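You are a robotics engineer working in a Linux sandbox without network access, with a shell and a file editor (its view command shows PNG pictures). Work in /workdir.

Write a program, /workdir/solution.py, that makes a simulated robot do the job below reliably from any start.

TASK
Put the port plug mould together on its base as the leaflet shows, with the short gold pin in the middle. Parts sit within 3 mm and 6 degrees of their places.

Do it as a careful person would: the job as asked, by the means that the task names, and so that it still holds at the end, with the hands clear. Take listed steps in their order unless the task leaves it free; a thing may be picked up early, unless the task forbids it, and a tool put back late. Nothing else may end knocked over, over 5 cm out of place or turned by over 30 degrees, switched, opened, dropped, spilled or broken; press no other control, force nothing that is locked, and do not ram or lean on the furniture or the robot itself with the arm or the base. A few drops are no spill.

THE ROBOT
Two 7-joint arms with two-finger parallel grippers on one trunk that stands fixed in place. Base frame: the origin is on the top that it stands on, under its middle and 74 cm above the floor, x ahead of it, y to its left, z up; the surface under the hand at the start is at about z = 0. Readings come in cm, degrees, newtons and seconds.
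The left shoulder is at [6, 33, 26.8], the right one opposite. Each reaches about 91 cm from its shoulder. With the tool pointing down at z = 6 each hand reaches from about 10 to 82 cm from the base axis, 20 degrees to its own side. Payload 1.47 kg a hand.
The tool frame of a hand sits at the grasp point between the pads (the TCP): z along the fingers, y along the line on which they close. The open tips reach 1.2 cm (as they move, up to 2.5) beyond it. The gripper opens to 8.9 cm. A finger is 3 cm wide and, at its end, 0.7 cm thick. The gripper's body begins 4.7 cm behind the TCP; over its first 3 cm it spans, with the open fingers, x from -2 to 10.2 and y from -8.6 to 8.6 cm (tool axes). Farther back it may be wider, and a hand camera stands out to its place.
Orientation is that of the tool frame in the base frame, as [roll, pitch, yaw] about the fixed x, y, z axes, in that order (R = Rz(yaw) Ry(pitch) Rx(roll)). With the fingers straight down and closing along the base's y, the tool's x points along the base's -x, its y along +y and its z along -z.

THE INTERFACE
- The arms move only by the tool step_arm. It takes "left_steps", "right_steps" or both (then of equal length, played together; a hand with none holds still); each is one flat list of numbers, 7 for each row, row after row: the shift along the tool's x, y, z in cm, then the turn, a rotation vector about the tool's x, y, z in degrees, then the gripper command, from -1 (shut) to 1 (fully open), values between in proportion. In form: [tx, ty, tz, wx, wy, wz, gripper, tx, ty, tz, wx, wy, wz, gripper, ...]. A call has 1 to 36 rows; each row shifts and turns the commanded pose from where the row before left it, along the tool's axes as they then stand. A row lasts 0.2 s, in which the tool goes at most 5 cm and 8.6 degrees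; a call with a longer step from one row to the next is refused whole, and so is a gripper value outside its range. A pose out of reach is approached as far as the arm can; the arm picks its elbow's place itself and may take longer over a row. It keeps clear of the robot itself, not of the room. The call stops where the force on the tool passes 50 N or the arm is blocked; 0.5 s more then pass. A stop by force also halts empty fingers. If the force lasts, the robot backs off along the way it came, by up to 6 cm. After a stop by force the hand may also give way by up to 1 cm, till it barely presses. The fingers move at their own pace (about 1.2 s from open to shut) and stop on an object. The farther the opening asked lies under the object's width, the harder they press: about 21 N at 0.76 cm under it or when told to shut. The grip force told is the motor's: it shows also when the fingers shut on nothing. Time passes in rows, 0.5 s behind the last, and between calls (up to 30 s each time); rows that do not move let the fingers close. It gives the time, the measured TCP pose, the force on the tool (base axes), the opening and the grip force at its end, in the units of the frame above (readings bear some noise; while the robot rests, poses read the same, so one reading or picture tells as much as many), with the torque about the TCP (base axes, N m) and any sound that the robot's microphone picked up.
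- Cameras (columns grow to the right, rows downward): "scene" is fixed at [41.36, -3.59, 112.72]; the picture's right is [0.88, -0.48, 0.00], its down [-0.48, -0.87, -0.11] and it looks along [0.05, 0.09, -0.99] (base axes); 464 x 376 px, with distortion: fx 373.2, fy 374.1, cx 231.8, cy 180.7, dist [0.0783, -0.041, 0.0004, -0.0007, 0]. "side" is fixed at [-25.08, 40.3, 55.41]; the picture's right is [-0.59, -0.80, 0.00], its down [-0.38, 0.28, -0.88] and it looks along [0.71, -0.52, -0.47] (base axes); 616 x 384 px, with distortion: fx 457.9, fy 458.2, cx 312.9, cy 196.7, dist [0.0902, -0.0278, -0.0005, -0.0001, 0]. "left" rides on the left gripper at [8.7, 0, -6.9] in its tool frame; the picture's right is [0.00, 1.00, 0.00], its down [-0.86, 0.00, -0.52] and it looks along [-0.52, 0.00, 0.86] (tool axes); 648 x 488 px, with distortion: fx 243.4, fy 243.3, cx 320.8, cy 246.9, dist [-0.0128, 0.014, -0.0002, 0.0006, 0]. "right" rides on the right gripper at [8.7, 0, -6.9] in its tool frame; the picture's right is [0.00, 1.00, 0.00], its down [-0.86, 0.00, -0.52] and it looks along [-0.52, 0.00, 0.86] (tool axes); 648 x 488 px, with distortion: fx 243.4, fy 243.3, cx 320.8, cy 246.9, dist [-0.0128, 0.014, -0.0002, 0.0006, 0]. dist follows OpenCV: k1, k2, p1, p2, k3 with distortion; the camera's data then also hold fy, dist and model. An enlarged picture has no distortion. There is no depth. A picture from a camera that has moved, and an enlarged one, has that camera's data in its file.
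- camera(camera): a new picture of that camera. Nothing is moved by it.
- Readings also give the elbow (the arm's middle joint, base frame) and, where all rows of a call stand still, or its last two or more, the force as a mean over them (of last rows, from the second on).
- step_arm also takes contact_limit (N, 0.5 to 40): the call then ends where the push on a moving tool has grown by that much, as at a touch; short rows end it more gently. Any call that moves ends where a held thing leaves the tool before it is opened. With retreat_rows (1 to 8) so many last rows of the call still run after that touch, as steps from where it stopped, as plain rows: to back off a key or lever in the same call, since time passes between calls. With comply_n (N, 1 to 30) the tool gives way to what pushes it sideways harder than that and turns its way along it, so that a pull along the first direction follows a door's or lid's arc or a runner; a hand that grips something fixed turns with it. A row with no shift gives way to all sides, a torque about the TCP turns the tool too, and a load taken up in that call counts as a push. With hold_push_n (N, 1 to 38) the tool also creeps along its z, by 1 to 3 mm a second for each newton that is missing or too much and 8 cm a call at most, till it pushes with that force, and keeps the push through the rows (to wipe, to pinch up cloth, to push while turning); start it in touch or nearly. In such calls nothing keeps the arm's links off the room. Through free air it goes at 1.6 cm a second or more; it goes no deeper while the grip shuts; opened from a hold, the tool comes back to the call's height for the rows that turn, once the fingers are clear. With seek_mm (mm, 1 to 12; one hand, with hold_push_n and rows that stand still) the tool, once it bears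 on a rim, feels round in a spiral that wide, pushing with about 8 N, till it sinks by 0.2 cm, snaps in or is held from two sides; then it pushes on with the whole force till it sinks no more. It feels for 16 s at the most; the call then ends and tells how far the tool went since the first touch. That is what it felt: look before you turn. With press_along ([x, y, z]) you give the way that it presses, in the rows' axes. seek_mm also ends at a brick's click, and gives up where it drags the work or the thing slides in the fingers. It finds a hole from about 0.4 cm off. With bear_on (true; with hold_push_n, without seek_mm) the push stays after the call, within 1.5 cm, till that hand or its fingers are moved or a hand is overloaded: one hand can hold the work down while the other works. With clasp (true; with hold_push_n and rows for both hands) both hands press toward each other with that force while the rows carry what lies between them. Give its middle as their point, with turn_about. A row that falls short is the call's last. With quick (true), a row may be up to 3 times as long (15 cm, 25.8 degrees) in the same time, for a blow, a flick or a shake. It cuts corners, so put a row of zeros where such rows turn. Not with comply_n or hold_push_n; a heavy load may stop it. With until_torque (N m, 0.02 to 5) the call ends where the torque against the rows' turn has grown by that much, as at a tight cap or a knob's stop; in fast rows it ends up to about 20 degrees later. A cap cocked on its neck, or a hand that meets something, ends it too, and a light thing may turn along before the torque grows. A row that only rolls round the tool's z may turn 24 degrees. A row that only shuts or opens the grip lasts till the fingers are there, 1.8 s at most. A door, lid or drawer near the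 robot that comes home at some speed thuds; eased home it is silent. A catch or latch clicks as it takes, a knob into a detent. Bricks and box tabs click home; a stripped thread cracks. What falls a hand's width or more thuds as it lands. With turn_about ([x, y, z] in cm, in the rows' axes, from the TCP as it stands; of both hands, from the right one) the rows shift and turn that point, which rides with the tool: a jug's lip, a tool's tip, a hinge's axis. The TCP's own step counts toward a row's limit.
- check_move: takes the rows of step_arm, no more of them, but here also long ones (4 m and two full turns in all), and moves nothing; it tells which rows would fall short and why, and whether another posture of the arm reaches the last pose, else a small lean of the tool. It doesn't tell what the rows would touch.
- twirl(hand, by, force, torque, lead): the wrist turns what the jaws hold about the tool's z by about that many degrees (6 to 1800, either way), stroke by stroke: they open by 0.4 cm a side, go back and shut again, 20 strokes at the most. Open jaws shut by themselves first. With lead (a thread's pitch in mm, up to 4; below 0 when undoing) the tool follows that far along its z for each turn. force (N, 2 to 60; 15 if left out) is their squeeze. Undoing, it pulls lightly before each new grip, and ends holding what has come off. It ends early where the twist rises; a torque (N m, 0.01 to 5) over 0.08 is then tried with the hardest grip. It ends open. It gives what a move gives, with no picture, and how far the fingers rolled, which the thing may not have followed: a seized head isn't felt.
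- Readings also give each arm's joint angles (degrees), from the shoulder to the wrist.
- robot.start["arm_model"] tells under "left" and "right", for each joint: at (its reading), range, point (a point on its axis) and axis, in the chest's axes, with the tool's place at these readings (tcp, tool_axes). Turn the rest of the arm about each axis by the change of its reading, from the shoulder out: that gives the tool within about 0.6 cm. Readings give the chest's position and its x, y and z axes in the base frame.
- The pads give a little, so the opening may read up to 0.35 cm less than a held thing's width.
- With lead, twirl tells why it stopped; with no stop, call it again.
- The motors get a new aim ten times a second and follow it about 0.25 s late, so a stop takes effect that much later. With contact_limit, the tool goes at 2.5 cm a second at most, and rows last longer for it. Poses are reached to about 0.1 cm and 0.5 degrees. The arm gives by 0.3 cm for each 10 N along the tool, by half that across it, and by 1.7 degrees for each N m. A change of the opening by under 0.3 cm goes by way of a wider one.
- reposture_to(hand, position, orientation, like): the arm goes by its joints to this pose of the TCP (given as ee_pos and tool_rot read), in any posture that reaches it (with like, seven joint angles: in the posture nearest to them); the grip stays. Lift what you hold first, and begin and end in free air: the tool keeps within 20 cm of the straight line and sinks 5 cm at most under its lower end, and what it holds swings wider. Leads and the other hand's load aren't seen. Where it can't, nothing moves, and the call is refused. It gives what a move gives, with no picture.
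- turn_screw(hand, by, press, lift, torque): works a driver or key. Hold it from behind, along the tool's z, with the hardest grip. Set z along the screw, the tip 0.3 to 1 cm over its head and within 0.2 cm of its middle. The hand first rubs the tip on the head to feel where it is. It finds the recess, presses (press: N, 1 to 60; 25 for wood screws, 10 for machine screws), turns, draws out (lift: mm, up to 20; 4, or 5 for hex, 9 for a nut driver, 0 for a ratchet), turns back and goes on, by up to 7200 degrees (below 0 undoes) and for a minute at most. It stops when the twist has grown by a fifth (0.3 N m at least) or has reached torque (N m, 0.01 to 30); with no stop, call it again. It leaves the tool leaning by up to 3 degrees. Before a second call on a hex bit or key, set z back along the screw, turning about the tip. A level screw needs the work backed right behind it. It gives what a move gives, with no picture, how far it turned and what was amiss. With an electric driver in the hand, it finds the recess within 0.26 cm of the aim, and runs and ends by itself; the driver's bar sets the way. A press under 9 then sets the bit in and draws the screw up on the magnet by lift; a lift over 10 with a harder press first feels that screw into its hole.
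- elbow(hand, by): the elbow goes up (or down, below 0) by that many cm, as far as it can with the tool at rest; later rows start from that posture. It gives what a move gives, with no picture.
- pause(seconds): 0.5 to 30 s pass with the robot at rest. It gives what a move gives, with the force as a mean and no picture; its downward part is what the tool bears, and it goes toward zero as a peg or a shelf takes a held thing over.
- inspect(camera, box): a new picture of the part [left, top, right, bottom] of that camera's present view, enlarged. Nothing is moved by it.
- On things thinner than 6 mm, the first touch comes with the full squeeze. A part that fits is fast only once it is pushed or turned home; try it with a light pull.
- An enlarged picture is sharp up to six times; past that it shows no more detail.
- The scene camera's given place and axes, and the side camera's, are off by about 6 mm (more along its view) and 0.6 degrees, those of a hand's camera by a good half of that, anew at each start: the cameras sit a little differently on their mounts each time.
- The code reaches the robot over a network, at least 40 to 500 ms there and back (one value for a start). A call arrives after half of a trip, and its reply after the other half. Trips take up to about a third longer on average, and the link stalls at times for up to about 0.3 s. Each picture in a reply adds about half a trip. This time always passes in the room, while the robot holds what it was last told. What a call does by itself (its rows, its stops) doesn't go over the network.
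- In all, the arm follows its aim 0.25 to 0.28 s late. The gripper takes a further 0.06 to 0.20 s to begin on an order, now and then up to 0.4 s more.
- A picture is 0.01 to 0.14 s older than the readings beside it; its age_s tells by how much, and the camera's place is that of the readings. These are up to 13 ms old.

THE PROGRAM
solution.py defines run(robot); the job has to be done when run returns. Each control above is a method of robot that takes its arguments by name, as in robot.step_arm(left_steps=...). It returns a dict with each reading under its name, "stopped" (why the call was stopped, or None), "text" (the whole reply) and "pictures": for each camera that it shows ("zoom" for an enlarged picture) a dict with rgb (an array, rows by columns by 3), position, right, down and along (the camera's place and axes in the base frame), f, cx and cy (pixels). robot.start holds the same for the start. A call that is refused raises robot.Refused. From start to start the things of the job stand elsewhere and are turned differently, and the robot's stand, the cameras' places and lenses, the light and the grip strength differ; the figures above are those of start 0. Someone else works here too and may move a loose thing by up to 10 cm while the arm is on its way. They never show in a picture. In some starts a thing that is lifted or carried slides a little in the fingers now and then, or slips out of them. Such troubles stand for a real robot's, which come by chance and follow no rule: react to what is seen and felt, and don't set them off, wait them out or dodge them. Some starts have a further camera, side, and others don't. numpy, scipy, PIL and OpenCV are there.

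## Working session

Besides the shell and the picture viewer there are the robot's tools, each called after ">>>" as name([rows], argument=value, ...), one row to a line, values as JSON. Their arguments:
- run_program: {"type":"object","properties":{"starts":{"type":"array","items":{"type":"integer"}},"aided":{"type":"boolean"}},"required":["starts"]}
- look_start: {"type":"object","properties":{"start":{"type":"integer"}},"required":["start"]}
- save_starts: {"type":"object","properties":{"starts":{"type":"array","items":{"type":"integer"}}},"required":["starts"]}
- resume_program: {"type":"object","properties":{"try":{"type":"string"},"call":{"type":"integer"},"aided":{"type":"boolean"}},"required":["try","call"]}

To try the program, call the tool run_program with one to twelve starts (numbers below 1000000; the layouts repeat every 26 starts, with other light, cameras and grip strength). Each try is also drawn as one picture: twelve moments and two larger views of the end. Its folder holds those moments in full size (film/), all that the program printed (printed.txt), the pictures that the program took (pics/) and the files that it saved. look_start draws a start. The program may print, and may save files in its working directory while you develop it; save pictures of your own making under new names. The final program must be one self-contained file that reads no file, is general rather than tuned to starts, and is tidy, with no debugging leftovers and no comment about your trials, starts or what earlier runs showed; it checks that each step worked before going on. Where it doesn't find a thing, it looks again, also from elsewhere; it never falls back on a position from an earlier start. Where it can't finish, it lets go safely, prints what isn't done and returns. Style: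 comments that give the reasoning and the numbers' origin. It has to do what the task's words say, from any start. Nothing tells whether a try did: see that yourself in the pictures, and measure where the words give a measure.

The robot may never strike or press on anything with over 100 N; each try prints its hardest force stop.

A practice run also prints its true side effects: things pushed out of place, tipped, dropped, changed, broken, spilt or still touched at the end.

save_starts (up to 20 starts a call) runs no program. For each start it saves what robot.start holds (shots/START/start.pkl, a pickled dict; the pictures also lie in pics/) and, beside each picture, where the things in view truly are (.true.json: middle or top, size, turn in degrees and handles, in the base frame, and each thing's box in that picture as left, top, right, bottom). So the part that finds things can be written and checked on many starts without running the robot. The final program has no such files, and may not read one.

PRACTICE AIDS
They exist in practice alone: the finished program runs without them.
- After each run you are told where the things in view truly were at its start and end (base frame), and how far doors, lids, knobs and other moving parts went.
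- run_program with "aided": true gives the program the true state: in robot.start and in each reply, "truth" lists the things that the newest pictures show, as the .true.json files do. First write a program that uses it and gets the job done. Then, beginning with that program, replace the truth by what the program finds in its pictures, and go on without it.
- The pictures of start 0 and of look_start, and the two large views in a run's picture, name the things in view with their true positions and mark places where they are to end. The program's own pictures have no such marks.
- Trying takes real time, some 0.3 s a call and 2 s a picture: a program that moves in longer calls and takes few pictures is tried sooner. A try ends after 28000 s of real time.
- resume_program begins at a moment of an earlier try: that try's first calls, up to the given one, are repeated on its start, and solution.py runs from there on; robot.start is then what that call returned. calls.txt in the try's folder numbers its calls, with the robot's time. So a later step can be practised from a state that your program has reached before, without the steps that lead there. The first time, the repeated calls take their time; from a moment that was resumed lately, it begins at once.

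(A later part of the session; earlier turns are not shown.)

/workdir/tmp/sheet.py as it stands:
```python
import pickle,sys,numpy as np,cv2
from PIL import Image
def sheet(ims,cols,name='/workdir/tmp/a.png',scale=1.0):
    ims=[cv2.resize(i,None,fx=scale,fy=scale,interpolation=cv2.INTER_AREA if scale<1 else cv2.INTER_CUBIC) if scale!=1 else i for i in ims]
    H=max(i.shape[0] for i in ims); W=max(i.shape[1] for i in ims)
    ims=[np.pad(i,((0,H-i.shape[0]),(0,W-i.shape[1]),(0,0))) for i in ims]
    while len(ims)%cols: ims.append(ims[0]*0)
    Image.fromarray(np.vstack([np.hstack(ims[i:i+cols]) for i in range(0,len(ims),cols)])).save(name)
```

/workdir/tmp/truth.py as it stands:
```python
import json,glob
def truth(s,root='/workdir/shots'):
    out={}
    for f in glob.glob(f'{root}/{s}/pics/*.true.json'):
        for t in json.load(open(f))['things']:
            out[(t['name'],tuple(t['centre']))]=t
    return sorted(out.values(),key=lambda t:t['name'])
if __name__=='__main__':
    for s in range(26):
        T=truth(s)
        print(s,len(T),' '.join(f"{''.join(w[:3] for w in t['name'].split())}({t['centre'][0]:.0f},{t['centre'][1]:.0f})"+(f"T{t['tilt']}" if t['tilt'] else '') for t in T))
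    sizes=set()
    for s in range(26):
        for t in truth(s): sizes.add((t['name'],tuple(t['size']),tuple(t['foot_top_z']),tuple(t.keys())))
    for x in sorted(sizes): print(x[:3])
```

View /workdir/tmp/a.png

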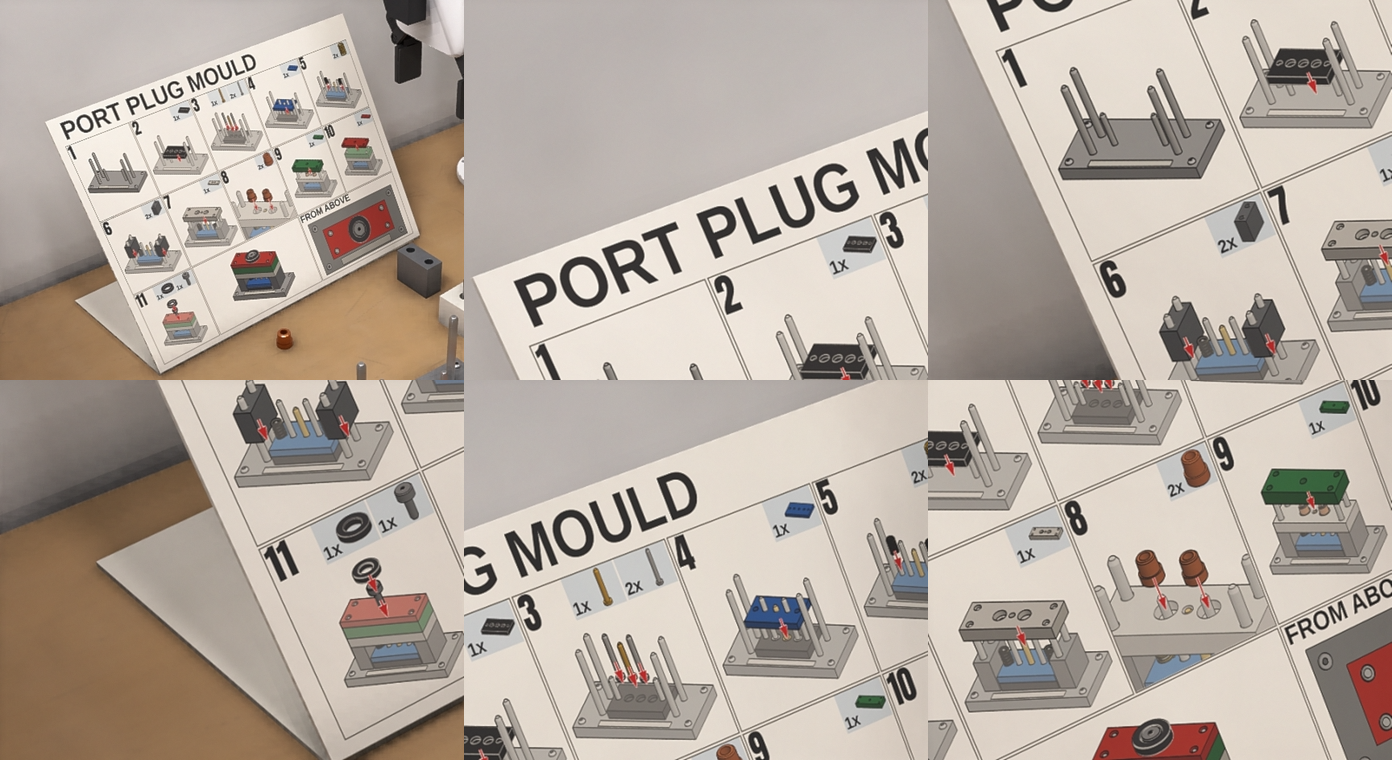

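```bash
cd /workdir; grep -h "^go\|^rep" runs/00[345]*/printed.txt | head -50; python3 - <<'E'
import pickle,json,glob,sys
sys.path.insert(0,'tmp')
from truth import truth
d=pickle.load(open('shots/0/start.pkl','rb'))
print(d.keys()); print({k:(v if k!='rgb' else v.shape) for k,v in d['pictures']['left'].items()})
print(d['arm_model']['right']); print(d['text'][:1500])
for s in range(26):
    j=json.load(open(glob.glob(f'shots/{s}/pics/*scene.true.json')[0]))
    names=[t['name'] for t in j['things']]
    d=pickle.load(open(f'shots/{s}/start.pkl','rb')); p=d['pictures']['scene']
    print(s,len(names),list(d['pictures']),p['position'],p['along'],round(p['f']),p['rgb'].shape[:2],d['left_ee_pos'],d['right_ee_pos'],d['chest position'])
E
```

```text
go left [45 20 25] err [0.04 0.06 0.09] [0.1 0.3 0.1] None [] t 1.5 real 1.2
go right [ 30 -28  40] err [ 6.49 14.19 -7.64] [-0.1 -0.   0.2] stopped in row 3 (right hand): the arm was blocked (forearm on something outside); the commanded pose is now the measured one [] t 5.9 real 1.3
go left [44.41  1.   22.1 ] err [0.06 0.   0.05] [-0.  -0.   0.1] None [] t 8.5 real 2.2
go left [46.19  5.31 22.1 ] err [-0.08 -0.09  0.  ] [-0.14 -0.    0.1 ] None [] t 14.3 real 2.9
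go left [50.5   7.09 22.1 ] err [-1.49 -0.57 -0.13] [-1.00e-01 -1.00e-02  1.51e+01] None [] t 17.3 real 1.6
go left [54.81  5.31 22.1 ] err [-5.81  1.2  -0.1 ] [ 5.00e-02 -2.30e-01  6.02e+01] None [] t 19.4 real 0.8
go left [50.5  -2.01 18.65] err [-1.45  8.37  3.32] [-24.48  -3.07  15.01] None [] t 21.6 real 0.7
go left [52.32 -0.82 22.65] err [-0.01 -0.01  0.05] [ 0.26 -0.12  0.07] None [] t 25.0 real 1.8
go left [53.51  1.   18.65] err [0.05 0.   0.01] [-0.09  0.   -0.36] None [] t 28.3 real 1.8
go left [50.91  1.41 17.82] err [-0.07 -0.01 -0.02] [ 0.08 -0.35  0.05] None [] t 31.3 real 1.3
go left [37.61  1.   21.85] err [0.01 0.04 0.1 ] [-0.1   0.1   0.17] None [] t 34.6 real 1.6
rep left [45. 16. 25.] err [ 0.    0.   -0.04] [ 0.1  0.2 -0.1] dq [-0.5  0.2  0.5 -0.1  0.1  0.2 -0.1] None dt 1.7 real 1.4
go left [45. 16. 25.] err [-0.04  0.01  0.  ] [ 0.08  0.06 -0.2 ] None [] t 2.7 real 0.6
rep left [45. 16. 25.] err [ 0.02  0.04 -0.05] [-0.08 -0.06  0.1 ] dq [-2.4 -0.1  2.2  0.2  0.5 -0.2 -0.3] None dt 4.4 real 2.3
go left [45. 16. 25.] err [-0.06 -0.06  0.08] [-0.16 -0.12 -0.  ] None [] t 10.0 real 0.6
rep left [45. 16. 25.] err [ 0.    0.04 -0.08] [-0.08 -0.06 -0.  ] dq [-2.4 -0.   2.2  0.2  0.5 -0.2 -0.4] None dt 2.7 real 0.9
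go left [45. 16. 25.] err [-0.05 -0.03  0.1 ] [-0.08 -0.06 -0.  ] None [] t 16.2 real 1.0
rep left [45. 16. 25.] err [-0.05 -0.03 -0.02] [-0.08 -0.06 -0.  ] dq [-2.4 -0.1  2.3  0.2  0.5 -0.1 -0.3] None dt 2.7 real 0.7
go left [45. 16. 25.] err [ 0.02  0.1  -0.04] [-0.08 -0.06 -0.  ] None [] t 22.2 real 0.8
rep left [45. 16. 25.] err [ 0.02 -0.02  0.04] [-0.02 -0.14 -0.2 ] dq [-3.2 -0.   3.1 -0.   0.5 -0.  -0.5] None dt 4.4 real 2.2
go left [45. 16. 25.] err [-0.07  0.01 -0.07] [-0.02 -0.14  0.3 ] None [] t 29.5 real 0.7
rep left [45. 16. 25.] err [-0.06  0.   -0.06] [-0.02 -0.14  0.3 ] dq [-3.2 -0.2  3.1  0.3  0.5 -0.2 -0. ] None dt 2.6 real 0.9
go left [45. 16. 25.] err [ 0.08 -0.04  0.11] [ 0.14 -0.02 -0.3 ] None [] t 35.6 real 1.3
go left [45. 16. 25.] err [ 0.    0.03 -0.03] [0. 0. 0.] None [] t 40.6 real 1.2
rep left [42.7  7.3 18.5] err [-0.01 -0.05 -0.05] [ 0.3  0.1 -0.1] dq [-5.3  0.2  5.4 -0.2 -0.1  0.2  0. ] None dt 3.4 real 2.3
rep left [49.1 13.7 18.5] err [-0.02  0.01 -0.01] [-0.1  0.2  0. ] dq [-0.3 -0.   0.2 -0.   0.1  0.1 -0.1] None dt 3.1 real 1.9
rep left [42.6 13.8 19.6] err [ 0.02 -0.01 -0.02] [-0.14 -0.14  0.  ] dq [ 0.2 -0.  -0.3  0.1 -0.1 -0.3  0. ] None dt 2.6 real 1.2
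rep left [57.6 22.8 19. ] err [0.02 0.   0.04] [-0.2  0.  -0.2] dq [ 3.4 -0.  -3.8  0.   1.2  0.  -1.2] None dt 4.3 real 2.7
rep left [60.8 17.3 19. ] err [0.01 0.04 0.03] [ 0.19  0.12 -0.1 ] dq [-0.4  0.   0.5 -0.2 -0.4  0.3  0.1] None dt 2.8 real 2.2
rep left [67.2 17.3 19. ] err [ 0.01 -0.03  0.02] [-0.1   0.17  0.1 ] dq [-0.2  0.   0.2 -0.1  0.   0.2  0.1] None dt 2.7 real 1.6
rep left [42.5  5.5 20.2] err [-0.04 -0.03 -0.01] [-0.3 -0.1  0.1] dq [-2.4 -0.2  2.3  0.3  0.3 -0.3 -0.1] None dt 4.8 real 2.5
rep left [36.   5.6 21.3] err [-0.04 -0.01 -0.07] [-0.08 -0.21 -0.37] dq [ 1.3 -0.2 -1.3  0.4 -0.9 -0.4  0.4] None dt 2.4 real 2.0
rep left [ 55.3 -15.5  18.9] err [-0.04 -0.04 -0.  ] [-0.   0.1  0.1] dq [-1.4  0.1  3.4 -0.2 -2.7  0.2  1.1] None dt 3.7 real 2.4
rep left [61.7 -9.1 18.9] err [-0.04  0.    0.05] [-0.2  0.  -0.1] dq [ 1.  -0.7 -3.1  1.2  2.7 -0.6 -0.9] None dt 3.2 real 1.5
rep left [55.2 -9.  20. ] err [-0.01  0.    0.  ] [-0.14 -0.    0.07] dq [-1.5 -0.   1.7  0.2 -0.8 -0.2  0.5] None dt 2.8 real 2.2
rep left [22.3 -9.2 19.1] err [ 0.02  0.   -0.05] [-0.1  0.1 -0.1] dq [-1.5 -0.   1.4  0.1  0.2 -0.2 -0.3] None dt 3.4 real 2.5
rep left [22.2 -2.7 20.2] err [-0.06  0.02 -0.05] [-0.07 -0.07 -0.1 ] dq [ 0.5 -0.1 -0.4  0.2 -0.3 -0.2  0.3] None dt 3.0 real 1.6
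rep left [17.2  0.  18.5] err [-0.04 -0.01 -0.  ] [-0.1 -0.   0.1] dq [-1.6 -0.1  1.6  0.   0.6 -0.1 -0.4] None dt 2.6 real 1.7
rep left [23.6  6.4 18.5] err [ 0.05  0.03 -0.  ] [-0.2  0.1  0.1] dq [-2.3 -0.1  2.   0.1  1.3 -0.  -1.1] None dt 3.0 real 1.9
rep left [17.1  6.5 19.6] err [-0.03  0.    0.03] [ 0.13 -0.13 -0.23] dq [-1.4 -0.1  1.6  0.   1.8 -0.1 -1.5] None dt 2.1 real 1.3
dict_keys(['stopped', 'text', 'time', 'left_ee_pos', 'left_tool_rot', 'left_force', 'left_torque', 'left_gripper_width', 'left_gripper_force', 'left_joint angles', 'left_elbow', 'right_ee_pos', 'right_tool_rot', 'right_force', 'right_torque', 'right_gripper_width', 'right_gripper_force', 'right_joint angles', 'right_elbow', 'chest position', 'chest axes', 'pictures', 'arm_model'])
{'position': array([27.64, 14.9 , 41.94]), 'right': array([-0.001 ,  1.    ,  0.0013]), 'down': array([8.561e-01, 1.000e-04, 5.166e-01]), 'along': array([ 0.5166,  0.0017, -0.8561]), 'f': 243.4, 'cx': 320.8, 'cy': 246.9, 'fy': 243.3, 'dist': array([-0.0128,  0.014 , -0.0002,  0.0006,  0.    ]), 'model': 'radial', 'age_s': 0.021, 'rgb': (488, 648, 3)}
{'at': [38.6, -18.74, -15.12, 122.22, -4.97, 75.96, -154.58], 'range': [[-175.0, 175.0], [-116.0, 118.0], [-175.0, 175.0], [-3.0, 181.0], [-175.0, 175.0], [-95.0, 178.0], [-175.0, 175.0]], 'point': [[6.0, -33.0, 0.0], [6.0, -33.0, 0.0], [-1.36, -38.87, 27.75], [3.25, -36.95, 29.38], [35.23, -22.47, 28.56], [35.23, -22.47, 28.56], [42.09, -19.2, 18.87]], 'axis': [[0.0, 0.0, 1.0], [-0.6239, 0.7815, 0.0], [-0.2511, -0.2005, 0.947], [-0.4093, 0.9086, 0.0838], [0.876, 0.417, -0.2425], [-0.4298, 0.9029, -0.0003], [0.0002, -0.0002, -1.0]], 'slides': [False, False, False, False, False, False, False], 'tcp': [42.1, -19.21, 3.89], 'tool_axes': [[-1.0, -0.0006, -0.0002], [-0.0006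, 1.0, -0.0002], [0.0002, -0.0002, -1.0]]}
time: 0.0
left_ee_pos: [36.26, 14.81, 35.03]
left_tool_rot: [-180.0, 0.0, -180.0]
left_force: [0.0, -0.4, -0.3]
left_torque: [0.0, 0.0, 0.0]
left_gripper_width: 8.88
left_gripper_force: 0.1
left_joint angles: [58.9, -26.3, -21.4, 120.1, -9.3, 84.8, -139.5]
left_elbow: [3.19, 41.39, 55.38]
right_ee_pos: [42.11, -19.19, 30.68]
right_tool_rot: [180.0, 0.0, -179.9]
right_force: [-0.2, -0.1, 0.4]
right_torque: [0.0, -0.05, 0.0]
right_gripper_width: 8.86
right_gripper_force: 0.1
right_joint angles: [38.6, -18.7, -15.1, 122.2, -5.0, 76.0, -154.6]
right_elbow: [3.14, -36.95, 56.17]
chest position: [0.0, -0.02, 26.79]
chest axes: [[1.0, 0.0004, 0.0], [-0.0004, 1.0, 0.0], [0.0, 0.0, 1.0]]
0 16 ['scene', 'right', 'left', 'side'] [ 41.36  -3.59 112.72] [ 0.0511  0.0926 -0.9944] 373 (376, 464) [36.26, 14.81, 35.03] [42.11, -19.19, 30.68] [0.0, -0.02, 26.79]
1 16 ['scene', 'right', 'left', 'side'] [ 42.08 -27.27 112.44] [-0.0778  0.2202 -0.9723] 464 (376, 464) [41.99, 19.48, 28.94] [35.82, -15.82, 34.46] [-0.0, 0.0, 26.79]
2 16 ['scene', 'right', 'left', 'side'] [ 68.18 -25.06 104.37] [-0.2448  0.2089 -0.9468] 409 (376, 464) [37.78, 10.32, 35.71] [43.39, -33.01, 35.73] [-0.0, 0.02, 26.78]
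3 16 ['scene', 'right', 'left', 'side'] [-47.33  55.54  97.01] [ 0.6762 -0.3279 -0.6597] 513 (376, 464) [39.39, 24.31, 31.04] [38.07, -9.12, 34.69] [-0.01, -0.01, 26.82]
4 16 ['scene', 'right', 'left', 'side'] [ 60.02 -26.43 121.08] [-0.2132  0.1633 -0.9633] 322 (376, 464) [36.88, 13.16, 34.36] [43.4, -32.99, 34.33] [-0.0, -0.0, 26.78]
5 16 ['scene', 'right', 'left', 'side'] [ 41.75  38.73 150.36] [-0.0248 -0.1628 -0.9864] 507 (376, 464) [38.57, 25.63, 35.11] [37.43, -11.52, 38.0] [0.01, 0.0, 26.8]
6 16 ['scene', 'right', 'left', 'side'] [ 48.66  11.35 115.42] [-0.0023 -0.0651 -0.9979] 399 (376, 464) [35.78, 15.88, 34.9] [36.23, -14.85, 39.01] [0.0, -0.0, 26.79]
7 16 ['scene', 'right', 'left', 'side'] [ 27.98 -44.83 140.77] [ 0.1501  0.2442 -0.958 ] 492 (376, 464) [52.73, 8.43, 34.89] [40.22, -22.86, 28.71] [-0.0, -0.01, 26.81]
8 16 ['scene', 'right', 'left', 'side'] [ 39.06   0.22 123.85] [ 0.0102  0.0236 -0.9997] 400 (376, 464) [37.36, 11.74, 32.51] [34.34, -18.83, 36.03] [0.0, 0.0, 26.78]
9 16 ['scene', 'right', 'left', 'side'] [ 21.12  43.03 146.21] [ 0.1609 -0.2773 -0.9472] 513 (376, 464) [33.18, 20.81, 37.45] [38.37, -7.87, 35.23] [0.01, -0.0, 26.81]
10 16 ['scene', 'right', 'left', 'side'] [ 75.32  30.23 109.7 ] [-0.1919 -0.1723 -0.9662] 377 (376, 464) [36.01, 15.32, 39.4] [37.97, -9.57, 32.0] [0.0, -0.01, 26.8]
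11 16 ['scene', 'right', 'left', 'side'] [ 74.25  19.99 104.7 ] [-0.2281 -0.092  -0.9693] 393 (376, 464) [39.86, 23.5, 30.87] [37.5, -11.3, 33.11] [-0.0, 0.0, 26.8]
12 16 ['scene', 'right', 'left', 'side'] [-25.18 -14.35  90.86] [ 0.6461  0.1511 -0.7482] 408 (376, 464) [34.88, 17.78, 34.19] [38.2, -8.64, 34.96] [0.02, 0.0, 26.8]
13 16 ['scene', 'right', 'left', 'side'] [ 57.79  26.3  116.92] [-0.065  -0.1067 -0.9922] 398 (376, 464) [39.59, 23.97, 32.45] [37.69, -10.65, 35.58] [0.01, -0.01, 26.79]
14 16 ['scene', 'right', 'left', 'side'] [ 31.67 -31.25 112.6 ] [ 0.0884  0.274  -0.9576] 485 (376, 464) [38.07, 9.23, 32.74] [39.35, -24.33, 34.17] [0.02, -0.0, 26.82]
15 16 ['scene', 'right', 'left', 'side'] [-15.16  41.65  83.71] [ 0.558  -0.4284 -0.7107] 499 (376, 464) [47.7, 18.12, 30.14] [36.62, -13.87, 33.69] [0.0, -0.01, 26.81]
16 16 ['scene', 'right', 'left', 'side'] [ 15.19  31.42 114.66] [ 0.1614 -0.1694 -0.9722] 461 (376, 464) [49.51, 36.9, 32.94] [38.62, -6.63, 33.38] [-0.01, -0.01, 26.8]
17 16 ['scene', 'right', 'left', 'side'] [ 19.71  23.86 113.93] [ 0.2373 -0.1708 -0.9563] 404 (376, 464) [33.33, 20.54, 36.8] [32.71, -33.01, 35.69] [-0.01, -0.01, 26.79]
18 16 ['scene', 'right', 'left', 'side'] [ 14.7   28.02 118.11] [ 0.1714 -0.0956 -0.9806] 479 (376, 464) [39.3, 50.62, 31.08] [38.98, 3.73, 29.09] [0.0, 0.01, 26.81]
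19 16 ['scene', 'right', 'left', 'side'] [ 75.32  46.62 139.98] [-0.1353 -0.2835 -0.9494] 513 (376, 464) [36.51, 14.15, 34.68] [36.34, -14.61, 34.23] [0.01, 0.0, 26.8]
20 16 ['scene', 'right', 'left', 'side'] [  1.74   7.   113.61] [ 0.3254  0.0649 -0.9433] 428 (376, 464) [41.81, 42.91, 32.54] [46.25, -0.21, 31.18] [0.0, 0.02, 26.8]
21 16 ['scene', 'right', 'left', 'side'] [ 54.03 -24.2  112.24] [ 0.0133  0.1605 -0.987 ] 364 (376, 464) [37.75, 10.45, 34.29] [39.34, -24.34, 32.17] [-0.01, 0.0, 26.8]
22 16 ['scene', 'right', 'left', 'side'] [102.68  62.07  80.14] [-0.4514 -0.5732 -0.6838] 424 (376, 464) [34.05, 19.36, 35.46] [37.28, -11.98, 31.49] [-0.01, -0.01, 26.8]
23 16 ['scene', 'right', 'left', 'side'] [ 51.93  46.28 113.02] [-0.0502 -0.3055 -0.9509] 408 (376, 464) [45.73, 46.07, 31.17] [39.03, -2.99, 32.04] [0.0, 0.0, 26.81]
24 16 ['scene', 'right', 'left', 'side'] [ 11.45  41.5  146.13] [ 0.1973 -0.12   -0.973 ] 513 (376, 464) [43.55, 46.4, 30.0] [39.04, 3.28, 36.35] [0.02, -0.01, 26.79]
25 16 ['scene', 'right', 'left', 'side'] [-20.76  40.59  87.96] [ 0.6338 -0.2771 -0.7221] 439 (376, 464) [32.9, 21.24, 37.67] [38.39, -7.68, 33.92] [0.01, -0.0, 26.81]
```

```bash
mkdir -p /workdir/src; cd /workdir; cat > src/10_geometry.py <<'E'
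import itertools
import math

import cv2
import numpy as np
from scipy.spatial.transform import Rotation


# ---------------------------------------------------------------------------
# Poses: 4 x 4 matrices in the robot's base frame, in cm and degrees
# ---------------------------------------------------------------------------

def frame(rotation=None, place=(0, 0, 0)):
    pose = np.eye(4)
    if rotation is not None:
        pose[:3, :3] = rotation
    pose[:3, 3] = place
    return pose


def shift(x=0.0, y=0.0, z=0.0):
    return frame(place=(x, y, z))


def turn(axis, degrees):
    i = "xyz".index(axis)
    j, k = (i + 1) % 3, (i + 2) % 3
    pose = np.eye(4)
    pose[j, j] = pose[k, k] = math.cos(math.radians(degrees))
    pose[k, j] = math.sin(math.radians(degrees))
    pose[j, k] = -pose[k, j]
    return pose


def flat(x, y, yaw=0.0, z=0.0):
    return shift(x, y, z) @ turn("z", yaw)


def inverse(pose):
    return frame(pose[:3, :3].T, -pose[:3, :3].T @ pose[:3, 3])


def moved(pose, points):
    return np.asarray(points, float) @ pose[:3, :3].T + pose[:3, 3]


def nudged(pose, step, pivot):
    """The pose shifted by step[:3] and turned by step[3:] (radians) about the pivot."""
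    spin = cv2.Rodrigues(np.array(step[3:], float))[0]
    return frame(spin, pivot + step[:3] - spin @ pivot) @ pose


def twist(rotation):
    """Rotation vector in degrees."""
    return Rotation.from_matrix(rotation[..., :3, :3]).as_rotvec(degrees=True)


def yaw_of(pose):
    return math.degrees(math.atan2(pose[1, 0], pose[0, 0]))


def lean_of(pose):
    return math.degrees(math.acos(np.clip(pose[2, 2], -1, 1)))


def wrapped(degrees, period=360):
    return (degrees + period / 2) % period - period / 2


def length(vectors):
    return np.linalg.norm(vectors, axis=-1)


def grid(*axes):
    return np.stack(np.meshgrid(*axes, indexing="ij"), -1).reshape(-1, len(axes))


def spaced(low, high, step):
    return np.linspace(low, high, int(math.ceil((high - low) / step)) + 1)


def cross(a, b):
    """np.cross, without its overhead on small arrays."""
    i, j = [1, 2, 0], [2, 0, 1]
    return a[..., i] * b[..., j] - a[..., j] * b[..., i]


class Shape:
    """Solids that hide and block things, and the edges that show on them.

    boxes: x0, x1, y0, y1, z0, z1     rods: x, y, radius, z0, z1
    balls: x, y, z, radius            rims: x, y, radius, z (circles that show)
    """

    def __init__(self, boxes=(), rods=(), balls=(), rims=(), lines=()):
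        self.boxes = np.array(boxes, float).reshape(-1, 3, 2)
        self.rods = np.array(rods, float).reshape(-1, 5)
        self.balls = np.array(balls, float).reshape(-1, 4)
        self.rims, self.lines = list(rims), list(lines)
        self._creases = self._skin = None

    @staticmethod
    def _along(a, b, count):
        a, b = np.array(a, float), np.array(b, float)
        share = (np.arange(count)[:, None] + 1) / (count + 1)
        return np.hstack([a + share * (b - a), np.tile((b - a) / length(b - a), (count, 1))])

    def edges(self, eye):
        """Points on the edges, seen from the eye, and the edges' directions there."""
        if self._creases is None:
            lines = list(self.lines)
            for box in self.boxes:
                lines += [(a, b) for a, b in itertools.combinations(grid(*box), 2) if np.sum(a != b) == 1]
            parts = [self._along(a, b, int(np.clip(2.5 * math.dist(a, b), 3, 30))) for a, b in lines]
            for x, y, radius, z in self.rims:
                t = np.linspace(0, 2 * np.pi, 16 if radius < 0.6 else 32, endpoint=False)
                c, s, zero = np.cos(t), np.sin(t), 0 * t
                parts.append(np.column_stack([x + radius * c, y + radius * s, z + zero, -s, c, zero]))
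            self._creases = np.vstack(parts)
        parts = [self._creases]
        for x, y, radius, z0, z1 in self.rods:
            away = math.hypot(eye[0] - x, eye[1] - y)
            if away > 2 * radius:
                toward, side = math.atan2(eye[1] - y, eye[0] - x), math.acos(radius / away)
                for t in (toward + side, toward - side):
                    at = (x + radius * math.cos(t), y + radius * math.sin(t))
                    parts.append(self._along((*at, z0), (*at, z1), int(np.clip(4 * (z1 - z0), 3, 16))))
        parts = np.vstack(parts)
        return parts[:, :3], parts[:, 3:]

    def hides(self, points, eye, grow=0.0):
        """Which of the points lie behind or inside a solid, seen from the eye."""
        start, way = points[:, None], (eye - points)[:, None] + 1e-9
        hidden = np.zeros(len(points), bool)
        if len(self.boxes):
            a, b = (self.boxes[:, :, 0] - grow - start) / way, (self.boxes[:, :, 1] + grow - start) / way
            enter, leave = np.minimum(a, b).max(2), np.maximum(a, b).min(2)
            hidden |= (np.maximum(enter, 0) < np.minimum(leave, 1)).any(1)
        if len(self.rods):
            off, speed = start[..., :2] - self.rods[:, :2], (way[..., :2] ** 2).sum(2)
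            nearest = -(off * way[..., :2]).sum(2) / speed
            half = np.sqrt(np.maximum(nearest ** 2 - ((off ** 2).sum(2) - (self.rods[:, 2] + grow) ** 2) / speed, 0))
            a = (self.rods[:, 3] - grow - start[..., 2]) / way[..., 2]
            b = (self.rods[:, 4] + grow - start[..., 2]) / way[..., 2]
            enter = np.maximum(nearest - half, np.minimum(a, b))
            leave = np.minimum(nearest + half, np.maximum(a, b))
            hidden |= (np.maximum(enter, 0) < np.minimum(leave, 1)).any(1)
        if len(self.balls):
            off = self.balls[:, :3] - start
            share = np.clip((off * way).sum(2) / (way ** 2).sum(2), 0, 1)
            hidden |= (length(off - share[..., None] * way) < self.balls[:, 3] + grow).any(1)
        return hidden

    def distance(self, points):
        """How far each point is from the nearest solid (below 0 inside it)."""
        points = np.asarray(points)[..., None, :]
        nearest = np.full(points.shape[:-2], np.inf)
        overs = []
        if len(self.boxes):
            overs.append(np.maximum(self.boxes[:, :, 0] - points, points - self.boxes[:, :, 1]))
        if len(self.rods):
            height = np.maximum(self.rods[:, 3] - points[..., 2], points[..., 2] - self.rods[:, 4])
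            overs.append(np.stack([length(points[..., :2] - self.rods[:, :2]) - self.rods[:, 2], height], -1))
        for over in overs:
            nearest = np.minimum(nearest, (length(np.maximum(over, 0)) + np.minimum(over.max(-1), 0)).min(-1))
        if len(self.balls):
            nearest = np.minimum(nearest, (length(points - self.balls[:, :3]) - self.balls[:, 3]).min(-1))
        return nearest

    def corners(self):
        """The corners of the boxes, and twelve points round each end of each rod."""
        t = np.arange(12) * np.pi / 6
        return np.vstack([grid(*box) for box in self.boxes] + [
            np.column_stack([x + radius * np.cos(t), y + radius * np.sin(t), z + 0 * t])
            for x, y, radius, *ends in self.rods for z in ends])

    def skin(self):
        """Points on the surface, closer together than a finger is thick (0.7 cm)."""
        if self._skin is None:
            parts = []
            for box in self.boxes:
                points = grid(*[spaced(low, high, 0.65) for low, high in box])
                parts.append(points[((points == box[:, 0]) | (points == box[:, 1])).any(1)])
            for x, y, radius, z0, z1 in self.rods:
                t, z = grid(spaced(0, 2 * np.pi, min(0.5 / radius, np.pi / 4))[1:], spaced(z0, z1, 0.65)).T
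                parts.append(np.column_stack([x + radius * np.cos(t), y + radius * np.sin(t), z]))
            self._skin = np.vstack(parts)
        return self._skin


class Thing:
    """A shape at a pose."""

    def __init__(self, shape, pose=None):
        self.shape, self.pose = shape, np.eye(4) if pose is None else pose

    def hides(self, points, eye, grow=0.0):
        back = inverse(self.pose)
        return self.shape.hides(moved(back, points), moved(back, eye), grow)

    def distance(self, points):
        return self.shape.distance(moved(inverse(self.pose), points))
E
python3 - <<'E'
import pickle,numpy as np,cv2
L=pickle.load(open('/workdir/runs/004_start22/log.pkl','rb'))
print([(t,list(r['pictures'])) for t,r,_ in L])
prev=None
for t,r,_ in L:
    k,p=list(r['pictures'].items())[0]
    if k=='zoom' and prev is not None:
        K=np.array([[prev['f'],0,prev['cx']],[0,prev['fy'],prev['cy']],[0,0,1]]); K2=np.array([[p['f'],0,p['cx']],[0,p.get('fy',p['f']),p['cy']],[0,0,1]])
        mx,my=cv2.initUndistortRectifyMap(K,prev['dist'],None,K2,(648,488),cv2.CV_32FC1)
        w=cv2.remap(prev['rgb'],mx,my,cv2.INTER_CUBIC).astype(np.float32); z=cv2.GaussianBlur(p['rgb'].astype(np.float32),(0,0),2)
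        sh=cv2.phaseCorrelate(w.mean(2),z.mean(2),cv2.createHanningWindow((648,488),cv2.CV_32F))
        M=np.eye(2,3,dtype=np.float32); cv2.findTransformECC(w.mean(2),z.mean(2),M,cv2.MOTION_AFFINE)
        print(p['f'],p.get('fy'),p['cx'],p['cy'],np.median(z/(w+1e-3),axis=(0,1)).round(3),np.round(M@[324,244,1]-[324,244],2),np.round(M[:,:2].ravel(),4),np.round(p['position']-prev['position'],2))
    prev=p if k!='zoom' else None
print(p.keys())
E
```

```text
[('base', ['left']), ('basez', ['zoom']), ('base', ['left']), ('basez', ['zoom']), ('base', ['left']), ('basez', ['zoom']), ('base', ['left']), ('basez', ['zoom']), ('base', ['left']), ('basez', ['zoom']), ('base', ['left']), ('basez', ['zoom']), ('base', ['left']), ('basez', ['zoom']), ('base', ['left']), ('basez', ['zoom']), ('base', ['left']), ('basez', ['zoom'])]
582.2 None 326.2 239.9 [0.754 0.735 0.717] [0.53 0.35] [ 1.0005e+00 -0.0000e+00 -5.0000e-04  1.0013e+00] [-0.01  0.   -0.01]
579.3 None 321.4 238.6 [0.971 0.968 0.959] [0.81 0.83] [ 9.9990e-01 -6.0000e-04 -1.0000e-04  1.0012e+00] [-0.01  0.    0.  ]
582.2 None 323.8 244.5 [0.933 0.927 0.916] [0.23 0.65] [ 9.9890e-01  9.0000e-04 -2.0000e-04  1.0009e+00] [0.   0.   0.02]
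582.2 None 323.8 244.5 [0.999 0.995 0.985] [0.52 0.65] [ 9.9920e-01  5.0000e-04 -3.0000e-04  1.0011e+00] [0. 0. 0.]
582.2 None 321.4 244.5 [0.9   0.894 0.883] [0.27 0.65] [ 9.991e-01  9.000e-04 -3.000e-04  1.001e+00] [0.01 0.01 0.01]
579.5 None 326.2 255.3 [0.937 0.929 0.917] [0.61 0.59] [1.0000e+00 2.0000e-04 2.0000e-04 1.0004e+00] [ 0.01  0.   -0.01]
582.2 None 326.2 259.0 [0.94  0.933 0.926] [0.43 0.7 ] [9.993e-01 6.000e-04 2.000e-04 9.999e-01] [0.   0.   0.01]
582.2 None 326.2 247.0 [0.868 0.857 0.852] [0.9  0.59] [ 1.0001e+00 -2.0000e-04 -4.0000e-04  1.0013e+00] [0.01 0.01 0.  ]
579.3 None 326.2 231.4 [0.86  0.845 0.833] [0.45 0.43] [ 1.0005e+00 -4.0000e-04  2.0000e-04  1.0024e+00] [0.02 0.   0.  ]
dict_keys(['position', 'right', 'down', 'along', 'f', 'cx', 'cy', 'age_s', 'rgb'])
```

```bash
cd /workdir; cat > src/30_vision.py <<'E'


# ---------------------------------------------------------------------------
# Seeing: colour says where a thing may be, its edges say exactly where it is
# ---------------------------------------------------------------------------

class View:
    """One picture as that of an ideal pinhole camera, with what stood in its way."""

    def __init__(self, picture, mount, blockers, wood=None):
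        self.told = frame(Rotation.from_matrix(np.column_stack(
            [picture["right"], picture["down"], picture["along"]])).as_matrix(), picture["position"])
        self.pose = self.told @ mount
        self.blockers = list(blockers)
        self.f = float(picture["f"])
        # The given centre counts from a pixel's corner, OpenCV from its middle.
        self.centre = np.array([picture["cx"], picture["cy"]], float) - 0.5
        self.rgb = np.ascontiguousarray(picture["rgb"])
        self.size = np.array(self.rgb.shape[1::-1])
        if np.any(picture.get("dist", 0)):
            real, ideal = (np.array([[self.f, 0, self.centre[0]], [0, fy, self.centre[1]], [0, 0, 1]])
                           for fy in (picture.get("fy", self.f), self.f))
            maps = cv2.initUndistortRectifyMap(real, np.array(picture["dist"], float), None, ideal,
                                               tuple(int(n) for n in self.size), cv2.CV_32FC1)
            self.rgb = cv2.remap(self.rgb, *maps, cv2.INTER_CUBIC, borderMode=cv2.BORDER_REPLICATE)
        self._wood, self._slopes, self._colours = wood, {}, None

    @property
    def eye(self):
        return self.pose[:3, 3]

    def project(self, points):
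        """Pixels of the points, and which of them fall inside the picture."""
        local = (points - self.eye) @ self.pose[:3, :3]
        pixels = self.f * local[..., :2] / np.maximum(local[..., 2:], 1e-3) + self.centre
        return pixels, (local[..., 2] > 1) & (pixels > 2).all(-1) & (pixels < self.size - 3).all(-1)

    def zoom_at(self, point):
        """Pixels for each cm at that point."""
        return self.f / max((point - self.eye) @ self.pose[:3, 2], 1)

    def flow(self, points):
        """How each point's pixel moves with the point: n x 2 x 3."""
        local = (points - self.eye) @ self.pose[:3, :3]
        axes = self.pose[:3, :3].T
        return (axes[:2] - (local[:, :2] / local[:, 2:])[..., None] * axes[2]) * (self.f / local[:, 2, None, None])

    def sees(self, points, others=()):
        seen = self.project(points)[1]
        # The robot's outline is known to some mm only, the measured things' exactly.
        for things, grow in ((self.blockers, 0.1), (others, -0.02)):
            for thing in things:
                seen[seen] = ~thing.hides(points[seen], self.eye, grow)
        return seen

    def slopes(self, blur=0.8):
        """Gradients of the three colours; the root evens out dark and bright parts."""
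        if blur not in self._slopes:
            image = cv2.GaussianBlur(np.sqrt(self.rgb.astype(np.float32) + 8) * 20, (0, 0), blur)
            self._slopes[blur] = [cv2.Sobel(image, cv2.CV_32F, *way, scale=blur / 6.4) for way in ((1, 0), (0, 1))]
        return self._slopes[blur]

    def tints(self):
        """log(R/G), log(B/G) and log brightness of each pixel."""
        image = cv2.GaussianBlur(self.rgb.astype(np.float32), (0, 0), 0.7) + 5
        red, green, blue = cv2.split(np.log(image))
        return cv2.merge([red - green, blue - green, np.log(image.mean(2))])

    @property
    def wood(self):
        """The table's tint in this picture: it stands for the camera's cast and exposure."""
        if self._wood is None or len(self._wood) < 3:
            tints = self.tints()[::4, ::4].reshape(-1, 3)
            tints = tints[tints[:, 2] > np.median(tints[:, 2]) - 0.5]
            usual, reaches = (WOOD, (0.2, 0.15, 0.1, 0.06)) if self._wood is None else (self._wood, (0.07,))
            found = np.append(usual, np.median(tints[:, 2]))
            for reach in reaches:
                near = length(tints[:, :2] - found[:2]) < reach
                if near.mean() > 0.02:
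                    found = np.median(tints[near], 0)
            self._wood = found
        return self._wood

    def colours(self):
        """Each pixel's place in COLOURS."""
        if self._colours is None:
            tints = self.tints() - self.wood.astype(np.float32)
            nearest = np.full(tints.shape[:2], np.inf, np.float32)
            self._colours = np.zeros(tints.shape[:2], np.uint8)
            for index, samples in enumerate(COLOURS.values()):
                for red, blue, bright in samples:
                    # Light changes brightness much more than tint, so brightness counts little.
                    gap = (tints[..., 0] - red) ** 2 + (tints[..., 1] - blue) ** 2 + 0.03 * (tints[..., 2] - bright) ** 2
                    self._colours[gap < nearest] = index
                    nearest = np.minimum(nearest, gap)
        return self._colours

    def coloured(self, points, names):
        """1 where a point shows one of these colours, else 0."""
        pixels = np.clip(np.rint(self.project(points)[0]), 0, self.size - 1).astype(int)
        wanted = np.array([name in names for name in COLOURS], np.float32)
        return wanted[self.colours()[pixels[..., 1], pixels[..., 0]]]


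def outline(thing, view, others=()):
    """The thing's edge points that the view sees: places, pixels and normals in the picture."""
    eye = moved(inverse(thing.pose), view.eye)
    local, along = thing.shape.edges(eye)
    points, along = moved(thing.pose, local), along @ thing.pose[:3, :3].T
    # An edge along the ground is blurred by its contact shadow, so it is left out.
    keep = ~thing.shape.hides(local, eye, -0.02) & ((local[:, 2] > 0.02) | (lean_of(thing.pose) > 45))
    keep &= points[:, 2] > 0.15
    keep[keep] = view.sees(points[keep], others)
    points, along = points[keep], along[keep]
    way = np.einsum("nij,nj->ni", view.flow(points), along)
    keep = length(way) > 0.15 * view.zoom_at(thing.pose[:3, 3])
    return points[keep], view.project(points[keep])[0], (way[:, ::-1] * (-1, 1))[keep] / length(way[keep])[:, None]


def nearest_edges(view, pixels, normals, reach):
    """How far along each normal the best edge lies (in pixels), and whether there is one."""
    steps = np.arange(-math.ceil(reach) - 1, math.ceil(reach) + 1.1, 0.5)
    x, y = (pixels[:, :, None] + normals[:, :, None] * steps).astype(np.float32).transpose(1, 0, 2)
    gx, gy = (cv2.remap(slope, x, y, cv2.INTER_CUBIC) for slope in view.slopes())
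    nx, ny = normals[:, None, :1], normals[:, None, 1:]
    across, along = length(gx * nx + gy * ny), length(gy * nx - gx * ny)
    before, here, after = across[:, :-2], across[:, 1:-1], across[:, 2:]
    # Grain makes slopes of up to about 2.5; a true edge is steeper and runs the right way.
    peak = (here >= before) & (here > after) & (here > 1.7 * along[:, 1:-1]) & (here > 2.5)
    best = (peak * np.sqrt(here) * np.exp(-1.4 * (steps[1:-1] / reach) ** 2)).argmax(1)
    pick = np.arange(len(pixels)), best
    before, here, after = before[pick], here[pick], after[pick]
    return steps[1:-1][best] + 0.25 * (before - after) / np.minimum(before - 2 * here + after, -1e-6), peak[pick]


def slack(xy=0.0, z=0.0, lean=0.0, yaw=0.0):
    """How far (cm, degrees) a fit may take a pose from the expected one; 0 holds it."""
    return np.maximum([xy, xy, z, math.radians(lean), math.radians(lean), math.radians(yaw)], 1e-6)


class Fit:
    """A pose found by its edges, and the share of the visible edges that bear it out."""

    def __init__(self, pose, share=0.0, count=0):
        self.pose, self.share, self.count = pose, share, count


def fit(thing, views, loose, others=(), reach=0.3, mount=None):
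    """Draws the thing's edges onto those in the views, searching ever more narrowly.

    With a mount, the views' camera mount is fitted too, and changed in place.
    """
    now, pivot = Thing(thing.shape, thing.pose), thing.pose[:3, 3]
    stiff = 1 / np.concatenate([loose, MOUNT_ERROR if mount is not None else np.full(6, 1e-6)]) ** 2
    total = np.zeros(12)
    for narrowing in (1, 1, 0.5, 0.25, 0.12, 0.06, 0.06):
        rows, gaps, widths, count = [], [], [], 0
        for view in views:
            points, pixels, normals = outline(now, view, others)
            if len(points):
                width = np.clip(reach * narrowing * view.zoom_at(pivot), 2, 30)
                gap, found = nearest_edges(view, pixels, normals, width)
                pull = np.einsum("ni,nij->nj", normals, view.flow(points))
                rows.append(np.hstack([pull, cross(points - pivot, pull), -pull @ view.pose[:3, :3],
                                       -cross(points - view.eye, pull) @ view.pose[:3, :3]])[found])
                gaps.append(gap[found])
                widths.append(np.full(found.sum(), max(0.5, width / 4)))
                count += len(points)
        if sum(map(len, gaps)) < 6:
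            return Fit(now.pose)
        rows, gaps, widths = np.vstack(rows), np.concatenate(gaps), np.concatenate(widths)
        step = np.zeros(12)
        for _ in range(5):
            # Neighbouring points err together, so each counts as if it were 5 widths uncertain.
            weighted = rows.T / (widths ** 2 + (gaps - rows @ step) ** 2) / 25
            step = np.linalg.solve(weighted @ rows + np.diag(stiff), weighted @ gaps - stiff * total)
        total += step
        now.pose = nudged(now.pose, step[:6], pivot)
        if mount is not None:
            mount[:] = mount @ nudged(np.eye(4), step[6:], np.zeros(3))
            for view in views:
                view.pose = view.told @ mount
    return Fit(now.pose, np.sum(np.abs(gaps - rows @ step) < 1.2) / count, count)


def snap(shape, poses, view, radius, others=()):
    """Slides each pose over a level disc and gives the one that lies best on the view's edges."""
    zoom = view.zoom_at(poses[0][:3, 3])
    blur = next((b for b in (0.8, 1.6, 3.2) if b > zoom * radius / 16), 6.4)
    gx, gy = view.slopes(blur)
    step = max(1.5 * blur / zoom, radius / 12)
    slides = grid(*[np.arange(-(radius // step), radius // step + 1) * step] * 2)
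    slides = slides[length(slides) <= radius]
    best, best_pose = 0.0, poses[0]
    for pose in poses:
        points, pixels, normals = (a[::1 + len(a) // 150] for a in outline(Thing(shape, pose), view, others))
        if len(points) < 8:
            continue
        at = pixels[:, :, None] + view.flow(points)[:, :, :2] @ slides.T
        x, y = at.astype(np.float32).transpose(1, 0, 2)
        dx, dy = cv2.remap(gx, x, y, cv2.INTER_LINEAR), cv2.remap(gy, x, y, cv2.INTER_LINEAR)
        nx, ny = normals.T.astype(np.float32)[:, :, None, None]
        across, along = ((dx * nx + dy * ny) ** 2).sum(2), ((dy * nx - dx * ny) ** 2).sum(2)
        # Any clear edge counts about 1, so that one glaring edge can't outvote the rest.
        scores = ((across - along) / (across + along + 60)).sum(0) / (len(points) + 10)
        if scores.max() > best:
            best, best_pose = scores.max(), shift(*slides[scores.argmax()]) @ pose
    return best_pose
E
cat > src/20_parts.py <<'E'
WOOD = np.array([0.21, -0.29])
MOUNT_ERROR = np.array([0.3, 0.3, 0.5, 0.006, 0.006, 0.006])
COLOURS = {
    "wood": [(0, 0, 0), (0.03, -0.03, -0.6), (-0.06, 0.1, 0.1)],
    "dark": [(-0.19, 0.3, -1.0)],
    "grey": [(-0.19, 0.28, -0.2)],
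    "white": [(-0.19, 0.26, 0.35)],
    "blue": [(-0.7, 0.77, 0), (-0.45, 0.6, 0)],
    "green": [(-0.72, -0.11, -0.3), (-0.45, 0.0, -0.2)],
    "red": [(0.76, 0.14, 0), (0.45, 0.2, 0)],
    "yellow": [(0.03, -0.7, 0), (0.03, -1.2, -0.2)],
    "copper": [(0.3, -0.3, -0.2), (0.6, -0.5, -0.6)],
}
E
cat > dev/lib.py <<'E'
import glob,sys,pickle,time,os
sys.path.insert(0,'/workdir/tmp')
from PIL import Image
for _f in sorted(glob.glob('/workdir/src/[1-8]*.py')): exec(compile(open(_f).read(),_f,'exec'))
from truth import truth
from sheet import sheet
np.set_printoptions(precision=3,suppress=True,linewidth=170)
def draw(view,things,others=(),im=None,scale=1):
    if im is None: im=cv2.resize(view.rgb,None,fx=scale,fy=scale,interpolation=cv2.INTER_CUBIC)
    for t in things:
        P,uv,n=outline(t,view,[o for o in others if o is not t])
        if not len(P): continue
        g,f=nearest_edges(view,uv,n,2)
        for p,o in zip((uv+0.5)*scale-0.5,f&(abs(g)<1.2)): cv2.circle(im,(int(p[0]*16),int(p[1]*16)),14,(0,255,0) if o else (255,0,255),-1,cv2.LINE_AA,4)
    return im
def fit_dims(make,dims,free,pose,views,loose,others=(),reach=0.15,rounds=6,per_view=False):
    """alternate pose fit and linear dims fit (joint GN with numeric jacobian)"""
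    dims=dict(dims); poses=[pose.copy() for v in views]
    for it in range(rounds):
        R=[];G=[];W=[]; nv=len(views); nd=len(free)
        for k,v in enumerate(views):
            pose=poses[k]; sh=make(**dims); eye=moved(inverse(pose),v.eye); L,_=sh.edges(eye); A=moved(pose,L)
            P,uv,n=outline(Thing(sh,pose),v,others)
            idx=np.array([np.argmin(length(A-p)) for p in P])
            w=max(2,reach*v.zoom_at(pose[:3,3])*0.6**it); g,f=nearest_edges(v,uv,n,w)
            pull=np.einsum('ni,nij->nj',n,v.flow(P)); row=np.zeros((len(P),nd+6*nv))
            for j,name in enumerate(free):
                for e in (1e-4,-1e-4):
                    d=dict(dims); d[name]+=e; L2=make(**d).edges(eye)[0]
                    if len(L2)==len(L): break
                row[:,j]=(pull*((moved(pose,L2)-A)[idx]/e)).sum(1)
            kk=k if per_view else 0
            row[:,nd+6*kk:nd+6*kk+6]=np.hstack([pull,cross(P-pose[:3,3],pull)])
            R.append(row[f]);G.append(g[f]);W.append(np.full(f.sum(),max(.5,w/4)))
        R=np.vstack(R);G=np.concatenate(G);W=np.concatenate(W); st=np.r_[np.full(nd,1/0.3**2),np.tile(1/loose**2,nv)]; x=np.zeros(len(st))
        for _ in range(8):
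            w=R.T/(W**2+(G-R@x)**2); x=np.linalg.solve(w@R+np.diag(st),w@G)
        for j,name in enumerate(free): dims[name]+=x[j]
        for k in range(nv):
            kk=k if per_view else 0; poses[k]=nudged(poses[k],x[nd+6*kk:nd+6*kk+6],poses[k][:3,3])
    print(make.__name__,{k:round(float(dims[k]),3) for k in free},'mad',np.median(abs(G-R@x)).round(2),'at',poses[0][:3,3],round(yaw_of(poses[0]),2))
    return dims,poses
E
cat > tmp/t4.py <<'E'
exec(open('/workdir/dev/lib.py').read())
def base(lx,ly,h,px,py,pr,pt,tr,gx,gr,gt,gtr,lb,l0,l1):
    rods=[(a*px,b*py,pr,h,pt-0.7) for a in(1,-1) for b in (1,-1)]+[(a*gx,0,gr,h,gt-0.5) for a in (1,-1)]
    rims=[(a*px,b*py,tr,pt) for a in(1,-1) for b in (1,-1)]+[(a*gx,0,gtr,gt) for a in (1,-1)]
    return Shape([(-lx/2,lx/2,-ly/2,ly/2,0,h)],rods,rims=rims)
B=dict(lx=19.75,ly=9.32,h=1.58,px=6.2,py=1.7,pr=0.49,pt=11.22,tr=0.285,gx=3.7,gr=0.39,gt=5.88,gtr=0.21,lb=6.05,l0=3.31,l1=4.66)
L=pickle.load(open('runs/004_start22/log.pkl','rb'))
mount=np.eye(4)
V=[View(list(r['pictures'].values())[0],mount,[]) for t,r,_ in L]
t=time.time()
p=snap(base(**B),[flat(50.5,1,a) for a in range(-6,7,2)],V[1],2); print(p[:3,3],yaw_of(p),time.time()-t)
for k in range(2):
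    t=time.time(); F=fit(Thing(base(**B),p),V,slack(1,0.02,0,3),reach=0.6,mount=mount); p=F.pose; print(F.pose[:3,3],yaw_of(F.pose),F.share,F.count,mount[:3,3],twist(mount),time.time()-t)
pickle.dump(mount,open('tmp/m22.pkl','wb'))
for v in V[1::2]:
    G=fit(Thing(base(**B),p),[v],slack(0.3,0.3,0,1),reach=0.2); print(G.pose[:3,3]-p[:3,3],round(yaw_of(G.pose)-yaw_of(p),3),round(G.share,2))
fit_dims(base,B,['lx','ly','h','pr','pt','tr','gx','gr','gt','gtr','py'],p,V,slack(1,0,0,3))
sheet([draw(v,[Thing(base(**B),p)]) for v in V[1:13:2]],3,scale=0.8)
E
python3 tmp/t4.py
```

```text
[49.16   0.464  0.   ] 0.0 0.029788732528686523
[49.393  0.528 -0.008] 0.1574116434286092 0.8791176032195558 6709 [-0.177  0.073  0.662] [-0.436  0.241 -0.213] 0.4091312885284424
[49.394  0.527 -0.015] 0.210195202100271 0.8801252422841807 6707 [-0.189  0.064  0.669] [-0.452  0.266 -0.268] 0.23009395599365234
[ 0.014  0.013 -0.027] 0.032 0.98
[-0.019  0.008 -0.025] -0.002 0.85
[-0.012 -0.026  0.054] 0.103 0.87
[-0.01  -0.025  0.056] 0.097 0.87
[ 0.002 -0.003  0.065] 0.098 0.85
[ 0.018 -0.002  0.022] -0.039 0.92
[ 0.026  0.018 -0.046] -0.016 0.93
[ 0.011 -0.018 -0.032] 0.022 0.93
[ 0.019 -0.008 -0.016] 0.044 0.97
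base {'lx': 19.883, 'ly': 9.407, 'h': 1.421, 'pr': 0.485, 'pt': 11.205, 'tr': 0.299, 'gx': 3.701, 'gr': 0.392, 'gt': 5.877, 'gtr': 0.237, 'py': 1.701} mad 0.32 at [49.397  0.524 -0.015] 0.21
```

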